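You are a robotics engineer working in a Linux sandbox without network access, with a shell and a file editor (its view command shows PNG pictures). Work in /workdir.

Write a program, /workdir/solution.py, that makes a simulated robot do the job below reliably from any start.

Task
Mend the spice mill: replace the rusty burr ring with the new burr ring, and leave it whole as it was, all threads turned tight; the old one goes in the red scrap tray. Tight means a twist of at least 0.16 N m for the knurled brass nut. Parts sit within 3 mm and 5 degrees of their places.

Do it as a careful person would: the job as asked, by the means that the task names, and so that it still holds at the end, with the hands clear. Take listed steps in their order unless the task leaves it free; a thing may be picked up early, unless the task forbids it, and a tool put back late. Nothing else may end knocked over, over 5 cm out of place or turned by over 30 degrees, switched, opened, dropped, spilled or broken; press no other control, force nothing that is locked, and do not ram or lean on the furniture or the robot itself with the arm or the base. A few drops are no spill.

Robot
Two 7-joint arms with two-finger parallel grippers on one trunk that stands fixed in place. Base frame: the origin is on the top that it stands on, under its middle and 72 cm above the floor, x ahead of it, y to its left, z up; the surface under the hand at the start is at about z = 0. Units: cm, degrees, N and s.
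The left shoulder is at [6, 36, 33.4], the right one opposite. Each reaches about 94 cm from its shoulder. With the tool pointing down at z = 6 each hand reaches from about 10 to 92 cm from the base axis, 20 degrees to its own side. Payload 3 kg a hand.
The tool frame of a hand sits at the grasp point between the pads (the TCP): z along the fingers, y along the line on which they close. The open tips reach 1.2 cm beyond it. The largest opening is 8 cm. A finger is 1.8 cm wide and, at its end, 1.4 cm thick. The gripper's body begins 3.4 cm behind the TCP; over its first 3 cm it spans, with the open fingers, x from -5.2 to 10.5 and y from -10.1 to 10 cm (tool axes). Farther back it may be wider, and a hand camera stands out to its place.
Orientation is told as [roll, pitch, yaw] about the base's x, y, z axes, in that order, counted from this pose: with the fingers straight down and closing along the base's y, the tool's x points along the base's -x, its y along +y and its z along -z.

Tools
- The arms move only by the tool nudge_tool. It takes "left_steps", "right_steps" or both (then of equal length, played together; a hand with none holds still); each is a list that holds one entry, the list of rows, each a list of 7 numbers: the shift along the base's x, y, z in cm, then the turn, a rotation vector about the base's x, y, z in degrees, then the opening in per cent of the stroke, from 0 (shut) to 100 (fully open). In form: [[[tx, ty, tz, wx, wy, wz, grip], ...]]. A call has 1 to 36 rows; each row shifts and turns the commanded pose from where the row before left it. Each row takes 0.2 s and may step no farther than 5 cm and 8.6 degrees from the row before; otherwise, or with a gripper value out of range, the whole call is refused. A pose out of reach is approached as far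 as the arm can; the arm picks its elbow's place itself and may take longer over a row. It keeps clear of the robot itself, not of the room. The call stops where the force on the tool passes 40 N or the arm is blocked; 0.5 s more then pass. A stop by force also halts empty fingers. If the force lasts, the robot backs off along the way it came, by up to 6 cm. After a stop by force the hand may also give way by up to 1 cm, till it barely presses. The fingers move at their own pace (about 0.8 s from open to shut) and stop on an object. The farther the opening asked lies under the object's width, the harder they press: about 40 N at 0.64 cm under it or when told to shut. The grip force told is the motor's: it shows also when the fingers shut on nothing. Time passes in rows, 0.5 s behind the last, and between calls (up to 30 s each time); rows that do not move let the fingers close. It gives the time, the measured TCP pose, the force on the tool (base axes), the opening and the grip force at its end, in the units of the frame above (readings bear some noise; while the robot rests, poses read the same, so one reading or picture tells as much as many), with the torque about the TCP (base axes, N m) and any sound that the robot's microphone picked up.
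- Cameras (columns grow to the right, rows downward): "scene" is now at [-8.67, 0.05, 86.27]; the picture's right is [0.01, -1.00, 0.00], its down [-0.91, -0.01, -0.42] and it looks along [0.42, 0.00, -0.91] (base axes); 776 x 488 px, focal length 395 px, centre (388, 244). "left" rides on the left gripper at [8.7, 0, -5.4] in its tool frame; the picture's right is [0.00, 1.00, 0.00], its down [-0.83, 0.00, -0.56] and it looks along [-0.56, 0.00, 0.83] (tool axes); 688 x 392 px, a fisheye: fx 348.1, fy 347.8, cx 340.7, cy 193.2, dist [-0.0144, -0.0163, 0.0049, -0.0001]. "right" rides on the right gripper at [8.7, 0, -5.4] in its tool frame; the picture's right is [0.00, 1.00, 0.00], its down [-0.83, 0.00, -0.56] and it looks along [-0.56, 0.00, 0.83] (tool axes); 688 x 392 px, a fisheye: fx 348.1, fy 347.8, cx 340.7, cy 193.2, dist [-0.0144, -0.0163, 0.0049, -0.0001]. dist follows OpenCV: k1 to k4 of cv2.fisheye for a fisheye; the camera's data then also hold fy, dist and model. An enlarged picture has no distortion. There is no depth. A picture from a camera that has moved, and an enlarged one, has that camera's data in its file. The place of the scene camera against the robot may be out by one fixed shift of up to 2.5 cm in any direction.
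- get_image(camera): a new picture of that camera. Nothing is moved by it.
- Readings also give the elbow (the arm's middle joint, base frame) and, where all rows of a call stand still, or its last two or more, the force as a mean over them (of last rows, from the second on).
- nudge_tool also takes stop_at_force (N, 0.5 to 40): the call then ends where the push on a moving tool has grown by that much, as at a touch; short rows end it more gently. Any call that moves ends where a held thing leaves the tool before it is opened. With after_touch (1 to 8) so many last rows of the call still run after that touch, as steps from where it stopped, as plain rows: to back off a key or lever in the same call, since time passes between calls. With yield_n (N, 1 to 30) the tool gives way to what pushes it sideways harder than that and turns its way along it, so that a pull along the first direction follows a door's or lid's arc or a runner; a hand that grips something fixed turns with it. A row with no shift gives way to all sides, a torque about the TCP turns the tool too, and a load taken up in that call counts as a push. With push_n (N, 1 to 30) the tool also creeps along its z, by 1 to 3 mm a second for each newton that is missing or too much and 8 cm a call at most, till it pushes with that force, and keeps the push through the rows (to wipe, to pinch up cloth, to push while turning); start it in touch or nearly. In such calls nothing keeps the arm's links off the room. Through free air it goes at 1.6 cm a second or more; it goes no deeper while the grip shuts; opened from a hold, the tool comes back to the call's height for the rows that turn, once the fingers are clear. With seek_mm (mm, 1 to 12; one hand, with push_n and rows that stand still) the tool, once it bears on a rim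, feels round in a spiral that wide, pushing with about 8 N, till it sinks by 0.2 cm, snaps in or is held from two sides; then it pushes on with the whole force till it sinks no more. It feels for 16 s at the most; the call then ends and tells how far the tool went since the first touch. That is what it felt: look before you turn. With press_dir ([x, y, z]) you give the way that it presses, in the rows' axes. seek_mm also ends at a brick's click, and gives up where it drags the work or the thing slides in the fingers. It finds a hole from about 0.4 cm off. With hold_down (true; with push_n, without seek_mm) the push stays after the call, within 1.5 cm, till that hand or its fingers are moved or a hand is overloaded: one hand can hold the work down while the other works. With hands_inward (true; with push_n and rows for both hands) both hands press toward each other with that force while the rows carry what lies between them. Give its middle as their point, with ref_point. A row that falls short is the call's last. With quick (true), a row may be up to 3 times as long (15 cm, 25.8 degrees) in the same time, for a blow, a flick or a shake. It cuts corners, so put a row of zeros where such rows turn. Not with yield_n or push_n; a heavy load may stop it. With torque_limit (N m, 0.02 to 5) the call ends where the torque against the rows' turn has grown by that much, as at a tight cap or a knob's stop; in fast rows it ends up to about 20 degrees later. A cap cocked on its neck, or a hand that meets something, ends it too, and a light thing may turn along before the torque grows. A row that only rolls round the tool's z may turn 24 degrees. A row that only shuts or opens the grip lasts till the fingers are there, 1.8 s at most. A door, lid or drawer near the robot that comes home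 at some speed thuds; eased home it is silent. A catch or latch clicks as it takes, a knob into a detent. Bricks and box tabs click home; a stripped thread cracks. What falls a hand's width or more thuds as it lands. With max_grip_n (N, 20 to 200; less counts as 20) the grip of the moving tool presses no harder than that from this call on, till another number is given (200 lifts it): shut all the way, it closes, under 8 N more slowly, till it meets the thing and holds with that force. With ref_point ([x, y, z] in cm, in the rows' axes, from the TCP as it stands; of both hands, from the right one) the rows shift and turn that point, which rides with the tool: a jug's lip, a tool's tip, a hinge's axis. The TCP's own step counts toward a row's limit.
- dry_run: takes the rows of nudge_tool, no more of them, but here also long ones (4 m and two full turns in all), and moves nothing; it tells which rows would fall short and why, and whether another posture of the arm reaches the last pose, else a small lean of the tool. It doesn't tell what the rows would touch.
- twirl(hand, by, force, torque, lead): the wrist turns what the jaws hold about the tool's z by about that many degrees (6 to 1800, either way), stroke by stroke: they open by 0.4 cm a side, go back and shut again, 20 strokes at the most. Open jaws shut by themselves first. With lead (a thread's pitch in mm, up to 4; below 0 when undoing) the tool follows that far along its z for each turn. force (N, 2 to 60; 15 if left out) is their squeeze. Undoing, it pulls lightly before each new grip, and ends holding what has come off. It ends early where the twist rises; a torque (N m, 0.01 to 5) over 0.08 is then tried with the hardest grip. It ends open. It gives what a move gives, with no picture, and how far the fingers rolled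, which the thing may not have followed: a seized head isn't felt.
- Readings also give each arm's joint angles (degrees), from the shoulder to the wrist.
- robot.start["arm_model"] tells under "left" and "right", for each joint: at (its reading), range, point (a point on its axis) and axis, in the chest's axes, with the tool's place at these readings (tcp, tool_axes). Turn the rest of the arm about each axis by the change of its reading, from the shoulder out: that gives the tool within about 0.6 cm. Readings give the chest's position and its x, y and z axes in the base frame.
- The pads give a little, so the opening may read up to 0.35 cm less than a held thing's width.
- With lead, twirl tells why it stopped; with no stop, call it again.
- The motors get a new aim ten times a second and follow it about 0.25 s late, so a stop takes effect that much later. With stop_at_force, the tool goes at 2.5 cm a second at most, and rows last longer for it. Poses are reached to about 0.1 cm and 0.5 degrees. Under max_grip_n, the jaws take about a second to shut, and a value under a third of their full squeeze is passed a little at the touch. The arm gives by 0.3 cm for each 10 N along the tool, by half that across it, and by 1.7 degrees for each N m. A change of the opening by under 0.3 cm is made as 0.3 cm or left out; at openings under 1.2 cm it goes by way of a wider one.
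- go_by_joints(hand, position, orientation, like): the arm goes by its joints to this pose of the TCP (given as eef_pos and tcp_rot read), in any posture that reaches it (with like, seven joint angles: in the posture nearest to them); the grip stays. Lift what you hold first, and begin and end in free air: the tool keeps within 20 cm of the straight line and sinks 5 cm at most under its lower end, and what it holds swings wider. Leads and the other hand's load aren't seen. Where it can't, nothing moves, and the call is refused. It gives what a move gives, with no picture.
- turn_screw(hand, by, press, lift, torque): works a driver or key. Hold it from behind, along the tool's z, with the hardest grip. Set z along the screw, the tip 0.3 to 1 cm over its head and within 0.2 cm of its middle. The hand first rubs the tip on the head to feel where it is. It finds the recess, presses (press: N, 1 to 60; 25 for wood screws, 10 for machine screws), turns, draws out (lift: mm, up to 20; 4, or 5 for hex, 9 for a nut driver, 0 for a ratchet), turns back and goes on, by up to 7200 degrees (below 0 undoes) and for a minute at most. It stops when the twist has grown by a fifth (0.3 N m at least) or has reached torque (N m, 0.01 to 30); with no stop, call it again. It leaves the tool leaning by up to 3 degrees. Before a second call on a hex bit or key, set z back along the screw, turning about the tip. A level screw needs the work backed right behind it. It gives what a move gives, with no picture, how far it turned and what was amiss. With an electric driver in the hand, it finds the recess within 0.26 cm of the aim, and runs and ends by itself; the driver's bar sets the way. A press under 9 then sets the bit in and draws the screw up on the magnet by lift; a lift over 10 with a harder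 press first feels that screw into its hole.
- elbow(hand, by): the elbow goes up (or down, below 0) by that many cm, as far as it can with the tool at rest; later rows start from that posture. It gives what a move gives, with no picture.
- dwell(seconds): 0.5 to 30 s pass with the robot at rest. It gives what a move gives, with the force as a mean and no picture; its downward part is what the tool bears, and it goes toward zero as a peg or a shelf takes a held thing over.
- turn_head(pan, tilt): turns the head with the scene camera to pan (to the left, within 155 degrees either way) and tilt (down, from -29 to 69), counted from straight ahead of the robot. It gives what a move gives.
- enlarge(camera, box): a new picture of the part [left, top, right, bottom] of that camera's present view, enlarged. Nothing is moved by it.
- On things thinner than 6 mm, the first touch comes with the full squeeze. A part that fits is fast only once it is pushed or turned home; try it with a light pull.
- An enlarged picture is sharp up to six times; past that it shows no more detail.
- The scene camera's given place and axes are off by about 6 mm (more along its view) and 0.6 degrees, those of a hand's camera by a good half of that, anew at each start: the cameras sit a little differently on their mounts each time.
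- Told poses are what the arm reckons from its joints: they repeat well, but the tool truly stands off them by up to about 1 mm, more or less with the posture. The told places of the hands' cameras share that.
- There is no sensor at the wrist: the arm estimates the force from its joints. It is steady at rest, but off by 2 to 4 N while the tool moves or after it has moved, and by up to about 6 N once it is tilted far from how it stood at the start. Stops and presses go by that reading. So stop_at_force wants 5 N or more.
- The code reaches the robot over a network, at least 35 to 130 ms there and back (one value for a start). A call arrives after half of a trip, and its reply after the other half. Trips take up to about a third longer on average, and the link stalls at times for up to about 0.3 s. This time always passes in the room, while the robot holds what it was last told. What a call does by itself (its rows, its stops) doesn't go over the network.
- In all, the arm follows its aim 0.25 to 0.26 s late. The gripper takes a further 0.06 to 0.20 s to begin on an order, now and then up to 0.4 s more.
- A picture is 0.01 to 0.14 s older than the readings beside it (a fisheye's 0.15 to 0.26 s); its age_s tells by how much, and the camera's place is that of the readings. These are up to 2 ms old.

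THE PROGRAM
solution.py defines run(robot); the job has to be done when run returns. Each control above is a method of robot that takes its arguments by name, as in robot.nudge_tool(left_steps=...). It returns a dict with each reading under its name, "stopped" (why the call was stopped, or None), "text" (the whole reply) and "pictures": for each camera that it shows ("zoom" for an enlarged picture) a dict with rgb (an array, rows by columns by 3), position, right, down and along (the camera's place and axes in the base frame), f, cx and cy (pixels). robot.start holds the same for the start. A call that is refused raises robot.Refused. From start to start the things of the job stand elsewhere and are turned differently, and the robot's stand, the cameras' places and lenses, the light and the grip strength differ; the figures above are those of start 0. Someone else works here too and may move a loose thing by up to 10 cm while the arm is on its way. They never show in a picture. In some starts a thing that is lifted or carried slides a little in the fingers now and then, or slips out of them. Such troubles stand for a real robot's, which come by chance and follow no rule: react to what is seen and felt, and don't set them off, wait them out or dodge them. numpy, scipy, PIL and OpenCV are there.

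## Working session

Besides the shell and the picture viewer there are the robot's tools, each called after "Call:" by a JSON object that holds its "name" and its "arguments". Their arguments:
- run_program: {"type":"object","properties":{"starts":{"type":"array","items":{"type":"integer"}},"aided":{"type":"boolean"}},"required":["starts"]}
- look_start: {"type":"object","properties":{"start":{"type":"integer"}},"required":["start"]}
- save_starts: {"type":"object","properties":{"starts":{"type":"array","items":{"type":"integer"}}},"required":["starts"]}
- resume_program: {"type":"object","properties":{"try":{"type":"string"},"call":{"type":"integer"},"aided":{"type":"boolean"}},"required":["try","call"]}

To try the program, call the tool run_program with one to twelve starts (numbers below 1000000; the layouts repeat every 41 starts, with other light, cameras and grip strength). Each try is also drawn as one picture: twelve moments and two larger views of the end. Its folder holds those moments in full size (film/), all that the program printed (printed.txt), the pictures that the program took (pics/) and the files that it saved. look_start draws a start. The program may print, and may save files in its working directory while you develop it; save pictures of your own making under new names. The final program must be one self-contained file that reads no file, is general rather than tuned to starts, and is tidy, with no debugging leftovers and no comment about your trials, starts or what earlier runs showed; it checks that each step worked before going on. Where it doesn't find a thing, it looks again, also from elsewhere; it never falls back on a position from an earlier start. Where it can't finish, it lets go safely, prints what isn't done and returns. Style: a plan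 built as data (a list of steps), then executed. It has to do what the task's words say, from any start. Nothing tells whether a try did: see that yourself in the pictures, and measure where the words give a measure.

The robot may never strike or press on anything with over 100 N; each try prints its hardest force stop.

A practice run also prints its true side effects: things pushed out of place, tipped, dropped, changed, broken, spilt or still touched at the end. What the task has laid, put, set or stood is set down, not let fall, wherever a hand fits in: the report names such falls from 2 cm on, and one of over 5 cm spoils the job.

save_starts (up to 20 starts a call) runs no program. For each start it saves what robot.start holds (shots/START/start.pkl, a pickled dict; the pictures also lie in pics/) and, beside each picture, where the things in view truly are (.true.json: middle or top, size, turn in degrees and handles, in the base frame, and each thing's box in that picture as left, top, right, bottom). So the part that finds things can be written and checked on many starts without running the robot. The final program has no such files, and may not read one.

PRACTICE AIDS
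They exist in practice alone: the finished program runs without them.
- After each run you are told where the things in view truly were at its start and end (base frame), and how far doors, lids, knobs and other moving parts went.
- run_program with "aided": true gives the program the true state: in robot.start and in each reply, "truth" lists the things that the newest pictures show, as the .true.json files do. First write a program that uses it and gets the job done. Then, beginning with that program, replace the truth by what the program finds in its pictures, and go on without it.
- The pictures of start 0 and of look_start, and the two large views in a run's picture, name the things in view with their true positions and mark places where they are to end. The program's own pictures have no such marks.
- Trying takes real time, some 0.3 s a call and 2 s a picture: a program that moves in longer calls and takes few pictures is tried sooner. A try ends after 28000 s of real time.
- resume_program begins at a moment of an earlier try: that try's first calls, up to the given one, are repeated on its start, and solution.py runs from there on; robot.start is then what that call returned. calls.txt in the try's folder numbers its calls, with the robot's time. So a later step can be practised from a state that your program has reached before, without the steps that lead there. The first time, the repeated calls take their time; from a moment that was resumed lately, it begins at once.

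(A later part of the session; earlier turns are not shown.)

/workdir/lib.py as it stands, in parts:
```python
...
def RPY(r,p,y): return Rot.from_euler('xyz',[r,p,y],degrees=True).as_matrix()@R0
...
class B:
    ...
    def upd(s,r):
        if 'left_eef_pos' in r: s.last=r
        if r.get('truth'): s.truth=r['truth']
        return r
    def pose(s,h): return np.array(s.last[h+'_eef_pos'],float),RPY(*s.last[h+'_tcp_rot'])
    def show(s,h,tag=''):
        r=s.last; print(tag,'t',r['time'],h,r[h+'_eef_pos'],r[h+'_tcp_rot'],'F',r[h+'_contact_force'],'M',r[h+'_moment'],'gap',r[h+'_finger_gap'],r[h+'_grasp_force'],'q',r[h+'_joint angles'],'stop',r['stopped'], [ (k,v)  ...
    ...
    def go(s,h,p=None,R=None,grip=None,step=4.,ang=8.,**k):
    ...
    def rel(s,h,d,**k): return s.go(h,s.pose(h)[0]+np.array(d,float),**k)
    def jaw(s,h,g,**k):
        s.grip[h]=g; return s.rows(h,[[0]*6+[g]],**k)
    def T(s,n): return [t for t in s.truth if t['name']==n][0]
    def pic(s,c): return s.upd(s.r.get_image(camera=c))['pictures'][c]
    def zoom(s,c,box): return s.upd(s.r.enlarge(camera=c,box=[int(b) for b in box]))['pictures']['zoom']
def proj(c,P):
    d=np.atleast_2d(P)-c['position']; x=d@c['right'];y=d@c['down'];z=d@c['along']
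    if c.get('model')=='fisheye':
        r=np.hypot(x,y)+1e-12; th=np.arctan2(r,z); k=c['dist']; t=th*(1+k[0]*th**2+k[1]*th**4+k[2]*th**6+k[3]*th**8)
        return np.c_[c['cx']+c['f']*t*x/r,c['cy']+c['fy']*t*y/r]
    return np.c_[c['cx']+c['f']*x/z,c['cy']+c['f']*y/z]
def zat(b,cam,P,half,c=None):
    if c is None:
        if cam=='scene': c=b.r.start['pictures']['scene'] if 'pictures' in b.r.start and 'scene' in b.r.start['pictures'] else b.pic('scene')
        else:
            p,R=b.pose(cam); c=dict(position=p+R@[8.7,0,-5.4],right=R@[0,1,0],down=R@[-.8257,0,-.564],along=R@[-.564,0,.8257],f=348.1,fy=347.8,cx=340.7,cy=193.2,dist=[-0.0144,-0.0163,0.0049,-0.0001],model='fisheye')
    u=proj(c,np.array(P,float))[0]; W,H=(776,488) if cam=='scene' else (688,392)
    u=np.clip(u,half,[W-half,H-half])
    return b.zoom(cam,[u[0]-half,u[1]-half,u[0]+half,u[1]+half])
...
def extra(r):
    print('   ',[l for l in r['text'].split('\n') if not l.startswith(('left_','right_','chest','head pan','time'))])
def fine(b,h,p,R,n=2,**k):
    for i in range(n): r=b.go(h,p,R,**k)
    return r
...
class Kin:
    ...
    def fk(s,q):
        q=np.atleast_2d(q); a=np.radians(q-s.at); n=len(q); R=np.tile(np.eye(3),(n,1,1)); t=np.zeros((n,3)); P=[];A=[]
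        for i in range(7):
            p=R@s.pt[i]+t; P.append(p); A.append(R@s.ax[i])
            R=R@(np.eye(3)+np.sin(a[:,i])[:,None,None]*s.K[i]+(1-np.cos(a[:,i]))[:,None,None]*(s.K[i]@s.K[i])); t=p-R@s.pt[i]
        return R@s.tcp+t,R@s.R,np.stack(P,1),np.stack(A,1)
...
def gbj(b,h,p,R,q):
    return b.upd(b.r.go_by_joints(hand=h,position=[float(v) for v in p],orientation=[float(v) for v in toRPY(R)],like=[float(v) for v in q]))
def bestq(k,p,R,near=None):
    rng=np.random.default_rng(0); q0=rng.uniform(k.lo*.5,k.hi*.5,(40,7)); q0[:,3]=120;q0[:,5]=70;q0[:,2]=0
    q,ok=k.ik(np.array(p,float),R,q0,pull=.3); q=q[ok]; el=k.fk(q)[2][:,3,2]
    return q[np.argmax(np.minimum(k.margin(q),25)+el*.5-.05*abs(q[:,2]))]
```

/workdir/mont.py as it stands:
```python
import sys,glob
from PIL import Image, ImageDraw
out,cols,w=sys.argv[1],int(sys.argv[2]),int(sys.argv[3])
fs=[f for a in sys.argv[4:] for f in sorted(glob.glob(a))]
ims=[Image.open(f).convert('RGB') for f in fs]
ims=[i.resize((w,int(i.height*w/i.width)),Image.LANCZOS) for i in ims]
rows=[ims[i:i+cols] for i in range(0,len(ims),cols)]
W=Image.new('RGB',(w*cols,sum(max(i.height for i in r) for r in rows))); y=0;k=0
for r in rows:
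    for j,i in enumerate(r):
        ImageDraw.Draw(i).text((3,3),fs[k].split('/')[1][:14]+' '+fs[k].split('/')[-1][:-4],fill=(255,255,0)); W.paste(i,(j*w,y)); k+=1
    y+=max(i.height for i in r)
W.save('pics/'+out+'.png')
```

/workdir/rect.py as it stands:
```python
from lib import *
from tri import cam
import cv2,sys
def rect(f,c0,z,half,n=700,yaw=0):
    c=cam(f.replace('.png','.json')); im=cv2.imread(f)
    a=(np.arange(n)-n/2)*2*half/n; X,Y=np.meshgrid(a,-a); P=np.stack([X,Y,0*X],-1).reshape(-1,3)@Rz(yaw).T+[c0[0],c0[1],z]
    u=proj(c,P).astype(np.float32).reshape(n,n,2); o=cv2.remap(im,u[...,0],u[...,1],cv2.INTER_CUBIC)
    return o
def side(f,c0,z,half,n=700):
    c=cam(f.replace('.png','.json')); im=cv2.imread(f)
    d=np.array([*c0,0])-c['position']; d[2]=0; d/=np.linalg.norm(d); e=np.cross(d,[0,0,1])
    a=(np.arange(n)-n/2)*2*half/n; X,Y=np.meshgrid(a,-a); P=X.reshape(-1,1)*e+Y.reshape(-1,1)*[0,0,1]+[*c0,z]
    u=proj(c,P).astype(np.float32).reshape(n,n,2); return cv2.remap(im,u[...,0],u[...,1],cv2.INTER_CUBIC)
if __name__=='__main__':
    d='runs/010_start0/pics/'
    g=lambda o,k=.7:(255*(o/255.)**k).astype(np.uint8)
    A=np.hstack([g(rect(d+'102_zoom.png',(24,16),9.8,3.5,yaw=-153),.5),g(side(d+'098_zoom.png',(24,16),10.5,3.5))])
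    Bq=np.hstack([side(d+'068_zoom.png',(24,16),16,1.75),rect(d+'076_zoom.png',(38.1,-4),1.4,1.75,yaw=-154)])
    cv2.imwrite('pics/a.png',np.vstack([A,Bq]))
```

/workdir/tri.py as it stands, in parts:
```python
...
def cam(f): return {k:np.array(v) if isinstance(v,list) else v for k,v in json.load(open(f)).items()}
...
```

View /workdir/pics/a.png

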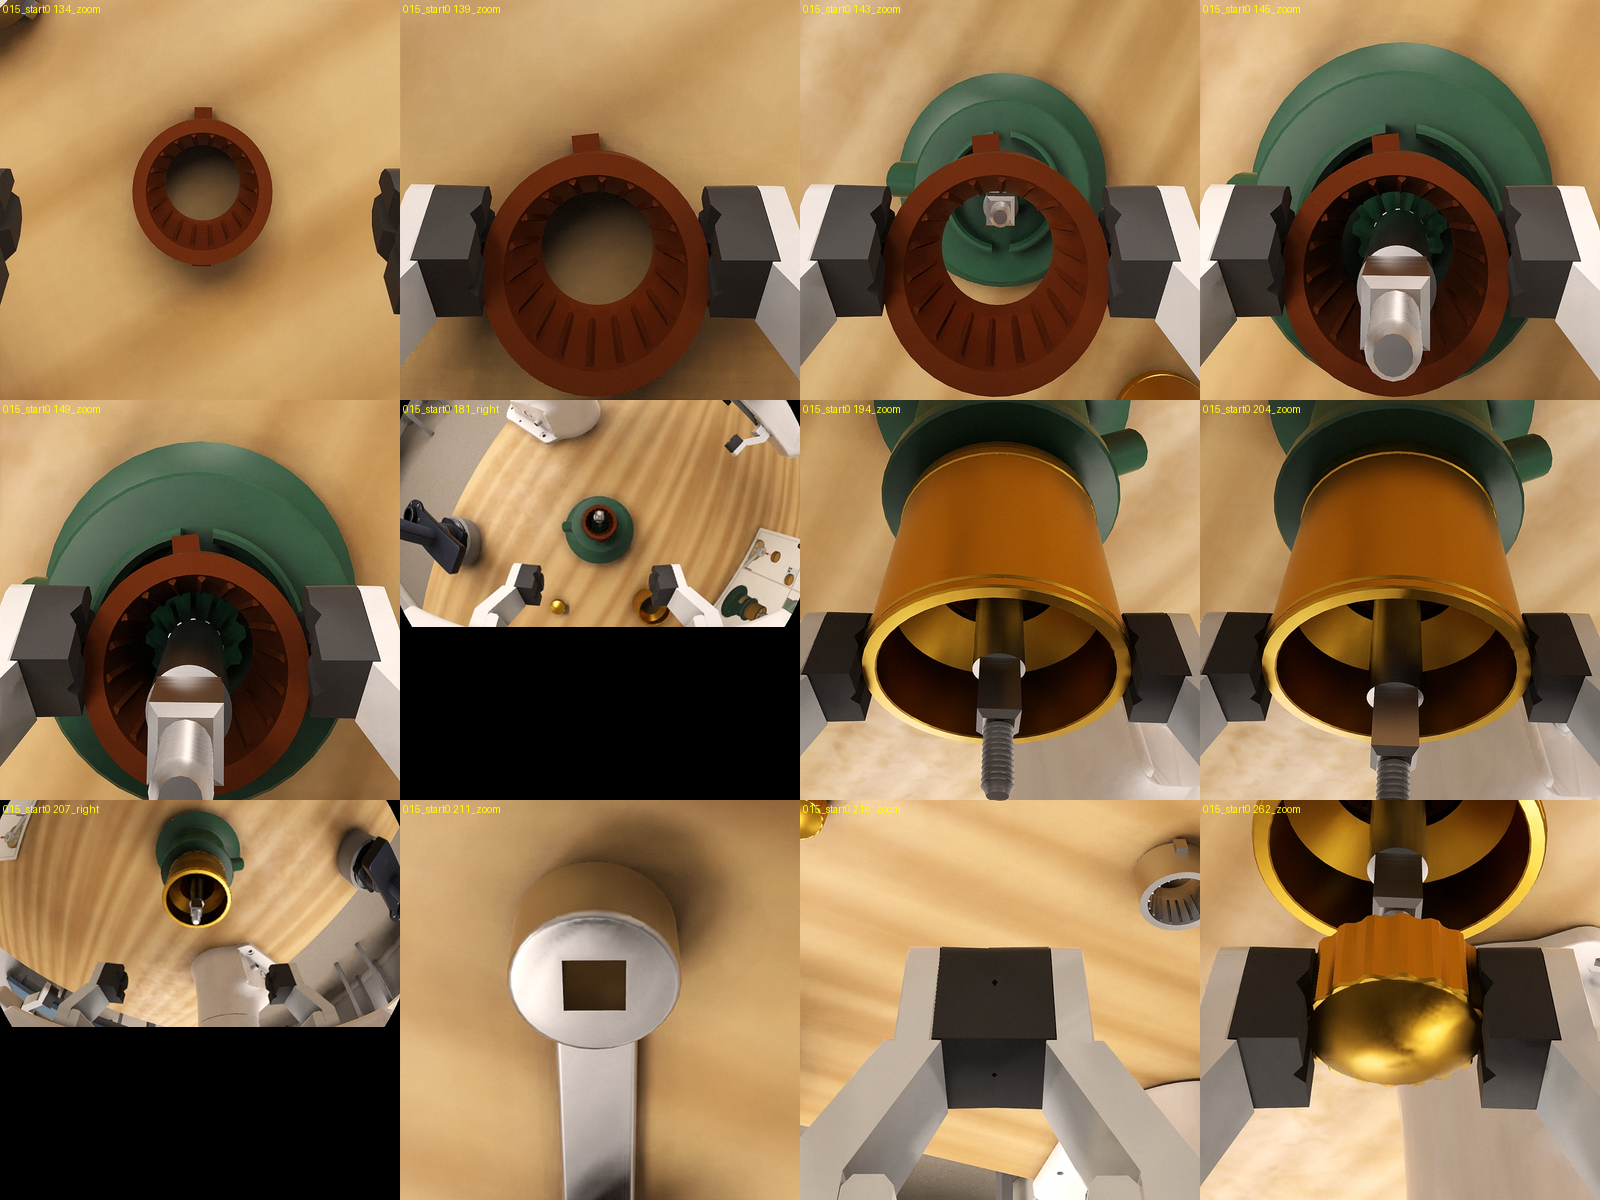

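```bash
cd /workdir && cat > body.py <<'EOF'
def run(robot):
    b=B(robot); h='right'; k=Kin(robot.start,h)
    def sh(tag,*n):
        r=b.last
        if n: b.pic(h)
        print(tag,'t',r['time'],r[h+'_eef_pos'],r[h+'_tcp_rot'][2],'F',r[h+'_contact_force'],'Mz',r[h+'_moment'][2],'gap',r[h+'_finger_gap'],'q',r[h+'_joint angles'][2::4],(r['stopped'] or '')[:90],[l for l in r['text'].split('\n') if 'sound' in l or 'hear' in l],
          [(t['name'][:5],t.get('centre'),t['yaw'],t.get('tilt')) for t in b.truth if any(x in t['name'] for x in n)])
    M=np.array(b.T('green spice mill')['centre'][:2]); my=b.T('green spice mill')['yaw']
    P=lambda z,dx=0,dy=0:[M[0]+dx,M[1]+dy,z]
    R=RPY(0,0,120); q=bestq(k,P(24),R); p=k.fk(q)[0][0]; q[6]=80; R=k.fk(q)[1][0]; gbj(b,h,P(24),R,q); b.jaw(h,48); b.go(h,P(18.5),R); fine(b,h,P(17.6),R); sh('at nut')
    y0=b.last[h+'_tcp_rot'][2]
    def stroke(sg,n=10,back=True,**kw):
        rows=[[0]*6+[0]]+[[0,0,sg*.1*24/360,0,0,sg*24,0]]*n
        r=b.rows(h,rows,**kw); sh('turn')
        return r
    def back(sg,z):
        p,R_=b.pose(h); q7=b.last[h+'_joint angles'][6]; goal=80 if sg>0 else -160; a=q7-goal; n=int(np.ceil(abs(a)/24)); d=(np.array(P(z))-p)/n
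        b.rows(h,[[0]*6+[46]]+[[*d,0,0,a/n,46]]*n); b.grip[h]=46
    for i in range(12):
        stroke(1); z=17.6+(i+1)*.0667
        if i>=6:
            b.grip[h]=0; r=b.rel(h,[0,0,.6],step=.15,stop_at_force=6); sh('pull','nut','mill')
            if not r['stopped']: break
            b.rel(h,[0,0,z-b.pose(h)[0][2]])
        back(1,z)
    b.rel(h,[0,0,2]); sh('off','nut'); z=b.pose(h)[0][2]
    for dx,dy in ((.12,0),(0,.22),(0,0)):
        fine(b,h,P(19.1,dx,dy),None); b.rel(h,[0,0,-1.2],step=.2,stop_at_force=6); sh(f'nut touch {dx,dy}','nut','mill')
        if dx or dy: b.go(h,P(19.1,dx,dy))
    z=b.pose(h)[0][2]
    for i in range(10):
        r=stroke(-1,max_grip_n=20,torque_limit=.1)
        if i in (0,1,4) or r['stopped']: sh('   ','nut','mill')
        if r['stopped']: break
        z-=.0667; back(-1,z)
    r=b.upd(robot.twirl(hand=h,by=360,force=20,lead=1,torque=.26)); sh('twirl','nut','mill','crank'); extra(r)
    r=b.upd(robot.twirl(hand=h,by=90,force=20,lead=1,torque=.26)); sh('twirl','nut','mill','crank'); extra(r)
EOF
cat lib.py body.py > solution.py
```

```text
(no output)
```

Call:
{"name": "run_program", "arguments": {"starts": [0], "aided": true}}

```text
start 0: the program ran to its end; ended at 133 s after 57 calls; force stops 0; side effects: none; picture: runs/016_start0/film.png
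truly, at the start (base frame, cm): green spice mill middle [24.0, 16.0, 8.6], turned -154.0 degrees; new burr ring middle [28.0, -19.2, 1.1], turned -64.0 degrees; brass hopper middle [24.0, 16.0, 11.7], turned -154.0 degrees; steel crank middle [20.7, 14.4, 16.7], turned -154.0 degrees; knurled brass nut middle [24.0, 16.0, 17.1], turned -154.0 degrees; rusty burr ring middle [24.0, 16.0, 10.1], turned -154.0 degrees; scrap top [38.1, -31.4, 0.4], turned -90.0 degrees; leaflet middle [61.2, 9.8, 13.3], turned -105.0 degrees
truly, at the end (base frame, cm): green spice mill middle [24.0, 16.0, 8.6], turned -153.0 degrees; new burr ring middle [28.0, -19.2, 1.1], turned -64.0 degrees; brass hopper middle [24.1, 16.0, 11.7], turned -153.0 degrees; steel crank middle [20.6, 14.3, 16.4], turned -153.0 degrees; knurled brass nut middle [24.0, 16.0, 17.6], turned -120.0 degrees; rusty burr ring middle [24.0, 16.0, 10.1], turned -153.0 degrees; scrap top [38.1, -31.4, 0.4], turned -90.0 degrees; leaflet middle [61.2, 9.8, 13.3], turned -105.0 degrees
 -120.0 F [2.1, 1.9, -0.2] Mz -0.2 gap 2.7 q [34.6, -160.0] stopped in row 4 (right hand): the force on the tool changed by as much as was asked; the  [] [('green', [24.0, 16.0, 8.6], -153.0, 0), ('knurl', [24.0, 16.0, 17.7], 143.0, 0)]
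turn t 76.6 [24.02, 16.05, 18.44] -120.0 F [2.9, 2.8, 0.4] Mz -0.18 gap 2.69 q [34.6, -160.0]  [] []
pull t 78.1 [23.87, 15.94, 18.99] -120.3 F [0.7, 0.7, -1.3] Mz -0.3 gap 2.69 q [34.9, -160.2]  [] [('green', [24.0, 16.0, 8.6], -153.0, 0), ('knurl', [23.8, 15.9, 18.4], 23.0, 0)]
off t 79.1 [23.88, 15.88, 20.98] -120.4 F [0.5, -0.5, -0.2] Mz -0.13 gap 2.69 q [35.9, -161.7]  [] [('knurl', [23.8, 15.8, 20.4], 23.0, 0)]
nut touch (0.12, 0) t 82.4 [24.06, 16.09, 18.38] -120.3 F [0.7, 0.4, 0.4] Mz -0.01 gap 2.69 q [34.8, -159.7] stopped in row 5 (right hand): the force on the tool changed by as much as was asked; the  [] [('green', [24.0, 16.0, 8.6], -153.0, 0), ('knurl', [24.0, 16.0, 17.7], 23.0, 0)]
nut touch (0, 0.22) t 86.5 [24.04, 16.22, 18.75] -120.4 F [-0.1, -0.9, 0.1] Mz -0.07 gap 2.54 q [35.1, -159.7] stopped in row 4 (right hand): the force on the tool changed by as much as was asked; the  [] [('green', [24.0, 16.0, 8.6], -153.0, 0), ('knurl', [24.0, 16.2, 18.1], 38.0, 2)]
nut touch (0, 0) t 90.7 [24.01, 16.02, 18.4] -120.3 F [-0.1, -0.4, 0.1] Mz 0.04 gap 2.54 q [35.1, -159.8] stopped in row 5 (right hand): the force on the tool changed by as much as was asked; the  [] [('green', [24.0, 16.0, 8.6], -153.0, 0), ('knurl', [24.0, 16.0, 17.7], 38.0, 0)]
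turn t 92.7 [24.01, 16.02, 18.39] 172.2 F [0.4, -1.6, 0.7] Mz 0.01 gap 2.56 q [27.6, -95.0] stopped in row 5 (right hand): the torque grew by the amount asked; the commanded pose is  [] []
    t 92.7 [24.01, 16.02, 18.39] 172.2 F [0.4, -1.6, 0.7] Mz 0.01 gap 2.56 q [27.6, -95.0] stopped in row 5 (right hand): the torque grew by the amount asked; the commanded pose is  [] [('green', [24.0, 16.0, 8.6], -153.0, 0), ('knurl', [24.0, 16.0, 17.7], -30.0, 0)]
twirl t 112.2 [24.02, 15.99, 18.29] -8.1 F [0.6, -0.5, -0.3] Mz 0.03 gap 4.06 q [12.4, 81.7]  [] [('green', [24.0, 16.0, 8.6], -153.0, 0), ('steel', [20.6, 14.3, 16.4], -153.0, 5), ('knurl', [24.0, 16.0, 17.6], -30.0, 0)]
    ['fingers rolled: 360.0', 'strokes: 3']
twirl t 133.0 [24.03, 16.0, 18.27] 22.0 F [0.2, 0.1, -0.5] Mz -0.05 gap 4.03 q [17.5, 52.9]  [] [('green', [24.0, 16.0, 8.6], -153.0, 0), ('steel', [20.6, 14.3, 16.4], -153.0, 5), ('knurl', [24.0, 16.0, 17.6], -120.0, 0)]
    ['fingers rolled: 90.0', 'strokes: 2']
```

```bash
cd /workdir; cut -c1-300 $(ls -d runs/*_start0 | tail -1)/printed.txt | head -24
```

```text
at nut t 6.2 [24.01, 15.96, 17.57] -8.9 F [0.1, 0.6, -0.6] Mz 0.22 gap 3.81 q [2.0, 80.9]  [] []
turn t 9.3 [24.12, 16.1, 17.61] -128.5 F [3.2, 4.5, 0.3] Mz -0.27 gap 2.55 q [32.4, -151.8]  [] []
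turn t 15.8 [24.08, 16.1, 17.88] -120.5 F [5.6, 5.5, -2.4] Mz -0.03 gap 2.54 q [33.8, -159.5]  [] []
turn t 22.8 [23.98, 15.9, 17.86] -119.9 F [6.3, 3.9, -1.0] Mz 0.01 gap 2.55 q [31.2, -161.0]  [] []
turn t 29.8 [24.0, 16.1, 17.89] -121.1 F [5.6, 5.9, -1.8] Mz -0.06 gap 2.72 q [32.4, -159.3]  [] []
turn t 36.6 [23.96, 15.95, 17.99] -120.1 F [5.3, 4.3, -2.0] Mz -0.11 gap 2.55 q [32.3, -160.4]  [] []
turn t 43.4 [23.96, 15.91, 17.96] -120.8 F [6.2, 4.0, -1.9] Mz -0.09 gap 2.55 q [32.9, -159.5]  [] []
turn t 49.9 [23.97, 15.98, 17.99] -120.2 F [5.9, 1.8, 0.4] Mz -0.22 gap 2.55 q [33.5, -160.1]  [] []
pull t 51.4 [23.98, 15.98, 17.99] -120.0 F [3.1, 0.2, -0.1] Mz -0.14 gap 2.55 q [33.6, -160.2] stopped in row 4 (right hand): the force on the tool changed by as much as was asked; the  [] [('green', [24.0, 16.0, 8.6], -153.0, 0), ('knurl', [24.0, 16.0, 17.6], 38.0, 0)]
turn t 58.7 [23.95, 15.91, 18.26] -120.0 F [4.9, 0.6, -0.9] Mz 0.06 gap 2.54 q [34.1, -160.2]  [] []
pull t 60.0 [23.95, 15.91, 18.26] -120.1 F [3.8, 1.1, -0.3] Mz 0.1 gap 2.54 q [34.1, -160.0] stopped in row 3 (right hand): the force on the tool changed by as much as was asked; the  [] [('green', [24.0, 16.0, 8.6], -153.0, 0), ('knurl', [24.0, 16.0, 17.7], -97.0, 0)]
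turn t 67.7 [24.06, 16.13, 18.12] -120.3 F [4.9, 3.8, -2.4] Mz -0.13 gap 2.7 q [34.5, -159.6]  [] []
pull t 69.1 [24.07, 16.12, 18.12] -120.0 F [2.1, 1.9, -0.2] Mz -0.2 gap 2.7 q [34.6, -160.0] stopped in row 4 (right hand): the force on the tool changed by as much as was asked; the  [] [('green', [24.0, 16.0, 8.6], -153.0, 0), ('knurl', [24.0, 16.0, 17.7], 143.0, 0)]
turn t 76.6 [24.02, 16.05, 18.44] -120.0 F [2.9, 2.8, 0.4] Mz -0.18 gap 2.69 q [34.6, -160.0]  [] []
pull t 78.1 [23.87, 15.94, 18.99] -120.3 F [0.7, 0.7, -1.3] Mz -0.3 gap 2.69 q [34.9, -160.2]  [] [('green', [24.0, 16.0, 8.6], -153.0, 0), ('knurl', [23.8, 15.9, 18.4], 23.0, 0)]
off t 79.1 [23.88, 15.88, 20.98] -120.4 F [0.5, -0.5, -0.2] Mz -0.13 gap 2.69 q [35.9, -161.7]  [] [('knurl', [23.8, 15.8, 20.4], 23.0, 0)]
nut touch (0.12, 0) t 82.4 [24.06, 16.09, 18.38] -120.3 F [0.7, 0.4, 0.4] Mz -0.01 gap 2.69 q [34.8, -159.7] stopped in row 5 (right hand): the force on the tool changed by as much as was asked; the  [] [('green', [24.0, 16.0, 8.6], -153.0, 0), ('knurl', [24.0, 16.0, 17.7], 23.0, 0)]
nut touch (0, 0.22) t 86.5 [24.04, 16.22, 18.75] -120.4 F [-0.1, -0.9, 0.1] Mz -0.07 gap 2.54 q [35.1, -159.7] stopped in row 4 (right hand): the force on the tool changed by as much as was asked; the  [] [('green', [24.0, 16.0, 8.6], -153.0, 0), ('knurl', [24.0, 16.2, 18.1], 38.0, 2)]
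nut touch (0, 0) t 90.7 [24.01, 16.02, 18.4] -120.3 F [-0.1, -0.4, 0.1] Mz 0.04 gap 2.54 q [35.1, -159.8] stopped in row 5 (right hand): the force on the tool changed by as much as was asked; the  [] [('green', [24.0, 16.0, 8.6], -153.0, 0), ('knurl', [24.0, 16.0, 17.7], 38.0, 0)]
turn t 92.7 [24.01, 16.02, 18.39] 172.2 F [0.4, -1.6, 0.7] Mz 0.01 gap 2.56 q [27.6, -95.0] stopped in row 5 (right hand): the torque grew by the amount asked; the commanded pose is  [] []
    t 92.7 [24.01, 16.02, 18.39] 172.2 F [0.4, -1.6, 0.7] Mz 0.01 gap 2.56 q [27.6, -95.0] stopped in row 5 (right hand): the torque grew by the amount asked; the commanded pose is  [] [('green', [24.0, 16.0, 8.6], -153.0, 0), ('knurl', [24.0, 16.0, 17.7], -30.0, 0)]
twirl t 112.2 [24.02, 15.99, 18.29] -8.1 F [0.6, -0.5, -0.3] Mz 0.03 gap 4.06 q [12.4, 81.7]  [] [('green', [24.0, 16.0, 8.6], -153.0, 0), ('steel', [20.6, 14.3, 16.4], -153.0, 5), ('knurl', [24.0, 16.0, 17.6], -30.0, 0)]
    ['fingers rolled: 360.0', 'strokes: 3']
twirl t 133.0 [24.03, 16.0, 18.27] 22.0 F [0.2, 0.1, -0.5] Mz -0.05 gap 4.03 q [17.5, 52.9]  [] [('green', [24.0, 16.0, 8.6], -153.0, 0), ('steel', [20.6, 14.3, 16.4], -153.0, 5), ('knurl', [24.0, 16.0, 17.6], -120.0, 0)]
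```

```bash
cd /workdir && cat > t3.py <<'EOF'
from lib import *
import cv2,json
res=2.
def top(c,z=0):
    X,Y=np.meshgrid(np.arange(110,-50,-1/res),np.arange(110,-120,-1/res),indexing='ij'); P=np.stack([X,Y,0*X+z],-1).reshape(-1,3)
    u=proj(c,P).astype(np.float32); u[(P-c['position'])@c['along']<1]=-9; u=u.reshape(*X.shape,2); return cv2.remap(c['rgb'],u[...,0],u[...,1],cv2.INTER_LINEAR)
rows=[]
for s in (0,2,5,19,25):
    d=pickle.load(open(f'runs/014_start{s}/survey.pkl','rb'))
    rows.append(np.hstack([top(c) for c in d['pics'].values()]))
cv2.imwrite('pics/a.png',np.vstack(rows)[...,::-1])
EOF
python t3.py
```

```text
(no output)
```

View /workdir/pics/a.png

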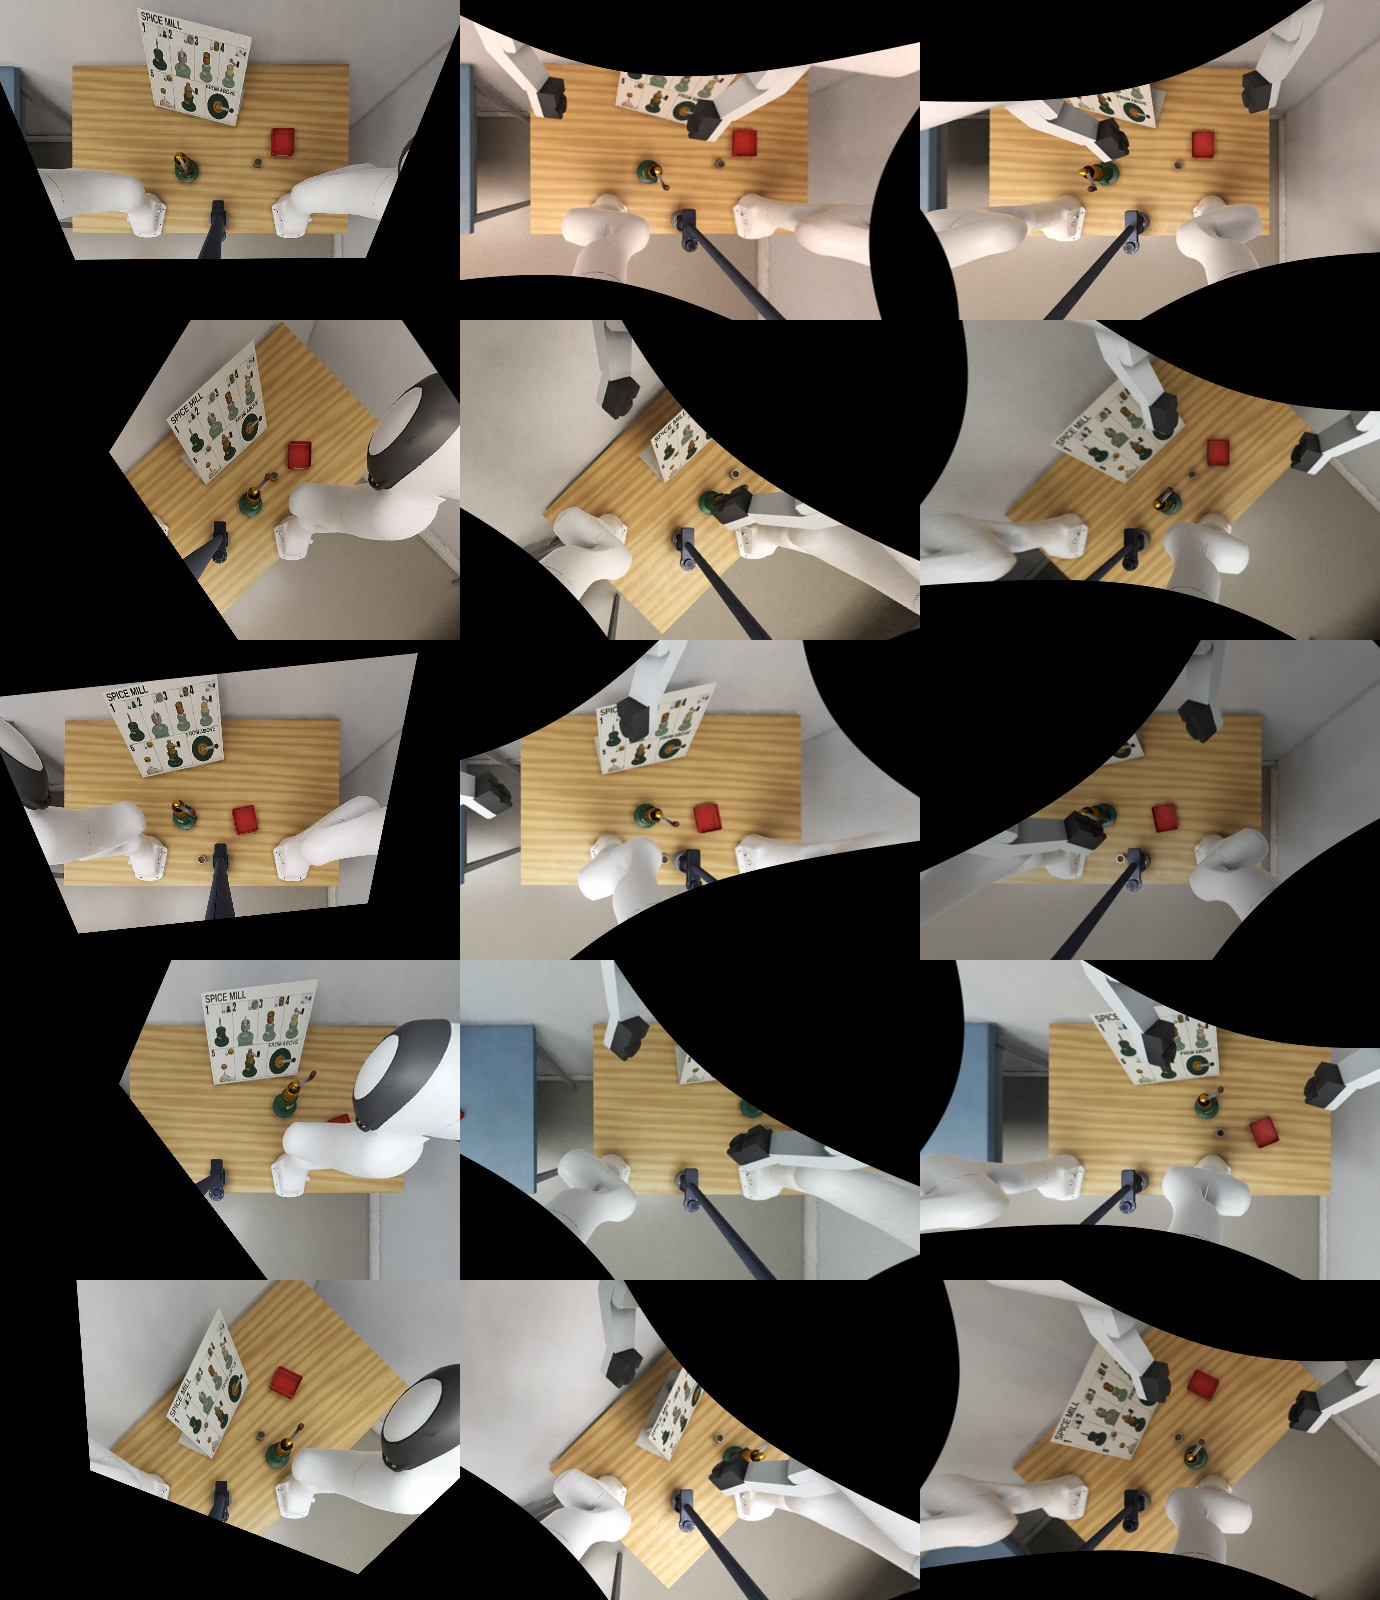

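```bash
cd /workdir && cat > t4.py <<'EOF'
from rect import *
import glob
def grid(o,z,half,st):
    n=o.shape[0]; o=(255*(o/255.)**.7).astype(np.uint8)
    for v in np.arange(np.ceil((z-half)/st)*st,z+half,st):
        y=int(n/2-(v-z)*n/2/half); cv2.line(o,(0,y),(12,y),(255,0,0),1); cv2.line(o,(n//2-4,y),(n//2+4,y),(255,0,0),1); cv2.putText(o,'%g'%round(v,2),(14,y+4),0,.35,(255,0,0))
    for v in np.arange(-np.floor(half/st)*st,half,st):
        x=int(n/2+v*n/2/half); cv2.line(o,(x,0),(x,10),(255,0,0),1); cv2.putText(o,'%g'%round(v,2),(x-6,22),0,.35,(255,0,0))
    return o
for f in sorted(glob.glob('runs/006_start0/pics/*.json')):
    c=cam(f); print(f[-14:],np.round(c['position'],1),np.round(c['along'],2),round(float(c['f'])))
EOF
python t4.py; python mont.py a 5 300 'runs/006_start0/pics/*.png'; python - <<'EOF'
import pickle,numpy as np
s=pickle.load(open('/workdir/shots/0/start.pkl','rb')); m=s['arm_model']['right']
for k in m: print(k,m[k])
print({k:v for k,v in s['pictures']['right'].items() if k!='rgb'})
EOF
```

```text
/000_left.json [36.8 30.1 46.8] [ 0.56  0.   -0.83] 348
000_right.json [ 53.3 -17.1  46.7] [ 0.56  0.   -0.83] 348
000_scene.json [-8.7  0.  86.3] [ 0.42  0.   -0.91] 395
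/007_left.json [32.2 38.4 19. ] [-0.34 -0.94 -0.1 ] 348
/008_zoom.json [32.2 38.4 19. ] [-0.34 -0.94 -0.1 ] 1095
/009_zoom.json [32.2 38.4 19. ] [-0.34 -0.94 -0.1 ] 2566
/011_zoom.json [32.2 38.4 19. ] [-0.34 -0.94 -0.1 ] 834
012_right.json [16.  12.4 26.4] [ 0.51  0.24 -0.82] 348
/013_zoom.json [16.  12.4 26.4] [ 0.51  0.24 -0.82] 1223
/014_zoom.json [16.  12.4 26.4] [ 0.51  0.24 -0.82] 1668
/017_zoom.json [32.2 38.4 19. ] [-0.34 -0.94 -0.1 ] 646
at [13.59, 5.39, 5.16, 99.78, -0.5, 74.85, 18.86]
range [[-164.0, 164.0], [-99.0, 99.0], [-164.0, 164.0], [6.0, 174.0], [-164.0, 164.0], [-33.0, 179.0], [-209.0, 119.0]]
point [[6.0, -36.0, 0.0], [6.0, -36.0, 0.0], [8.88, -35.3, 31.46], [16.66, -32.66, 30.69], [53.8, -20.05, 28.62], [53.8, -20.05, 28.62], [62.13, -17.21, 17.92]]
axis [[0.0, 0.0, 1.0], [-0.2349, 0.972, 0.0], [0.0912, 0.0221, 0.9956], [-0.321, 0.947, 0.0084], [0.9134, 0.312, -0.2613], [-0.3232, 0.9463, 0.0001], [0.0001, 0.0001, -1.0]]
slides [False, False, False, False, False, False, False]
tcp [62.13, -17.21, 7.92]
tool_axes [[-1.0, 0.0001, -0.0001], [0.0001, 1.0, 0.0001], [0.0001, 0.0001, -1.0]]
{'position': array([ 53.32, -17.1 ,  46.66]), 'right': array([-7.e-04,  1.e+00,  8.e-04]), 'down': array([8.257e-01, 1.000e-04, 5.642e-01]), 'along': array([ 0.5642,  0.001 , -0.8257]), 'f': 348.1, 'cx': 340.7, 'cy': 193.2, 'fy': 347.8, 'dist': array([-0.0144, -0.0163,  0.0049, -0.0001]), 'model': 'fisheye', 'age_s': 0.182}
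```

View /workdir/pics/a.png

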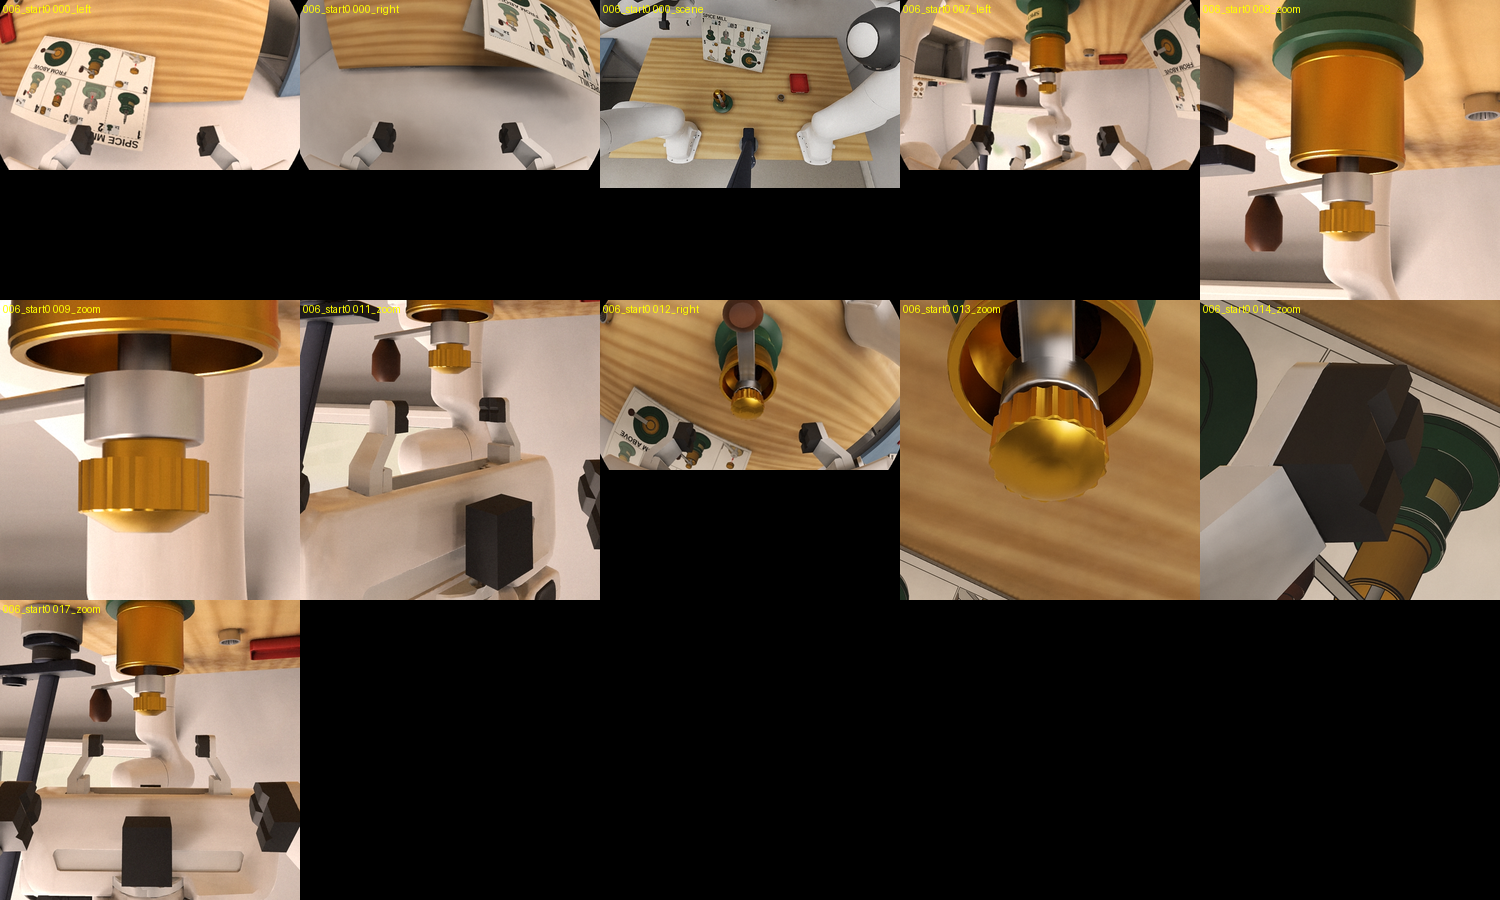

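```bash
cd /workdir && cat > body.py <<'EOF'
def run(robot):
    b=B(robot); out={'start':{k:v for k,v in robot.start.items()}}; T={t['name']:t for t in robot.start['truth']}
    for h in ('left','right'):
        k=Kin(robot.start,h); p,_=b.pose(h); d=p-k.pt[0]; bear=np.degrees(np.arctan2(d[1],d[0]))*k.ax[0][2]
        q=np.array([bear,-20,0,75,0,147,0.]); p,R,_,_=k.fk(q)
        r=gbj(b,h,p[0],R[0],q)
        if r['stopped']: b.show(h)
    out['pics']={}
    for c in ('scene','left','right'):
        out['pics'][c]=b.pic(c); T.update({t['name']:t for t in b.truth})
    out['last']={k:v for k,v in b.last.items() if k!='pictures'}; out['truth']=T
    M=np.array(T['green spice mill']['centre']); N=np.array(T['new burr ring']['centre'])
    out['zoom']={}
    for n,P,half in (('mill',M+[0,0,3],60),('ring',N,35)):
        for c in ('scene',):
            u=np.clip(proj(out['pics'][c],P)[0],half,[776-half,488-half]); out['zoom'][n,c]=b.zoom(c,[u[0]-half,u[1]-half,u[0]+half,u[1]+half])
    if M[1]>14:
        h='right'; k=Kin(robot.start,h); p=np.array([M[0],M[1],25.]); q=bestq(k,p,RPY(0,0,60)); out['cal']=[]
        for q7 in (60,-20,-100,-170):
            q[6]=q7; R=k.fk(q)[1][0]; gbj(b,h,p,R,q); b.upd(robot.dwell(seconds=.5)); out['cal'].append((b.pose(h),zat(b,h,[M[0],M[1],11],150)))
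    pickle.dump(out,open('survey.pkl','wb'))
EOF
cat lib.py body.py > solution.py
```

```text
(no output)
```

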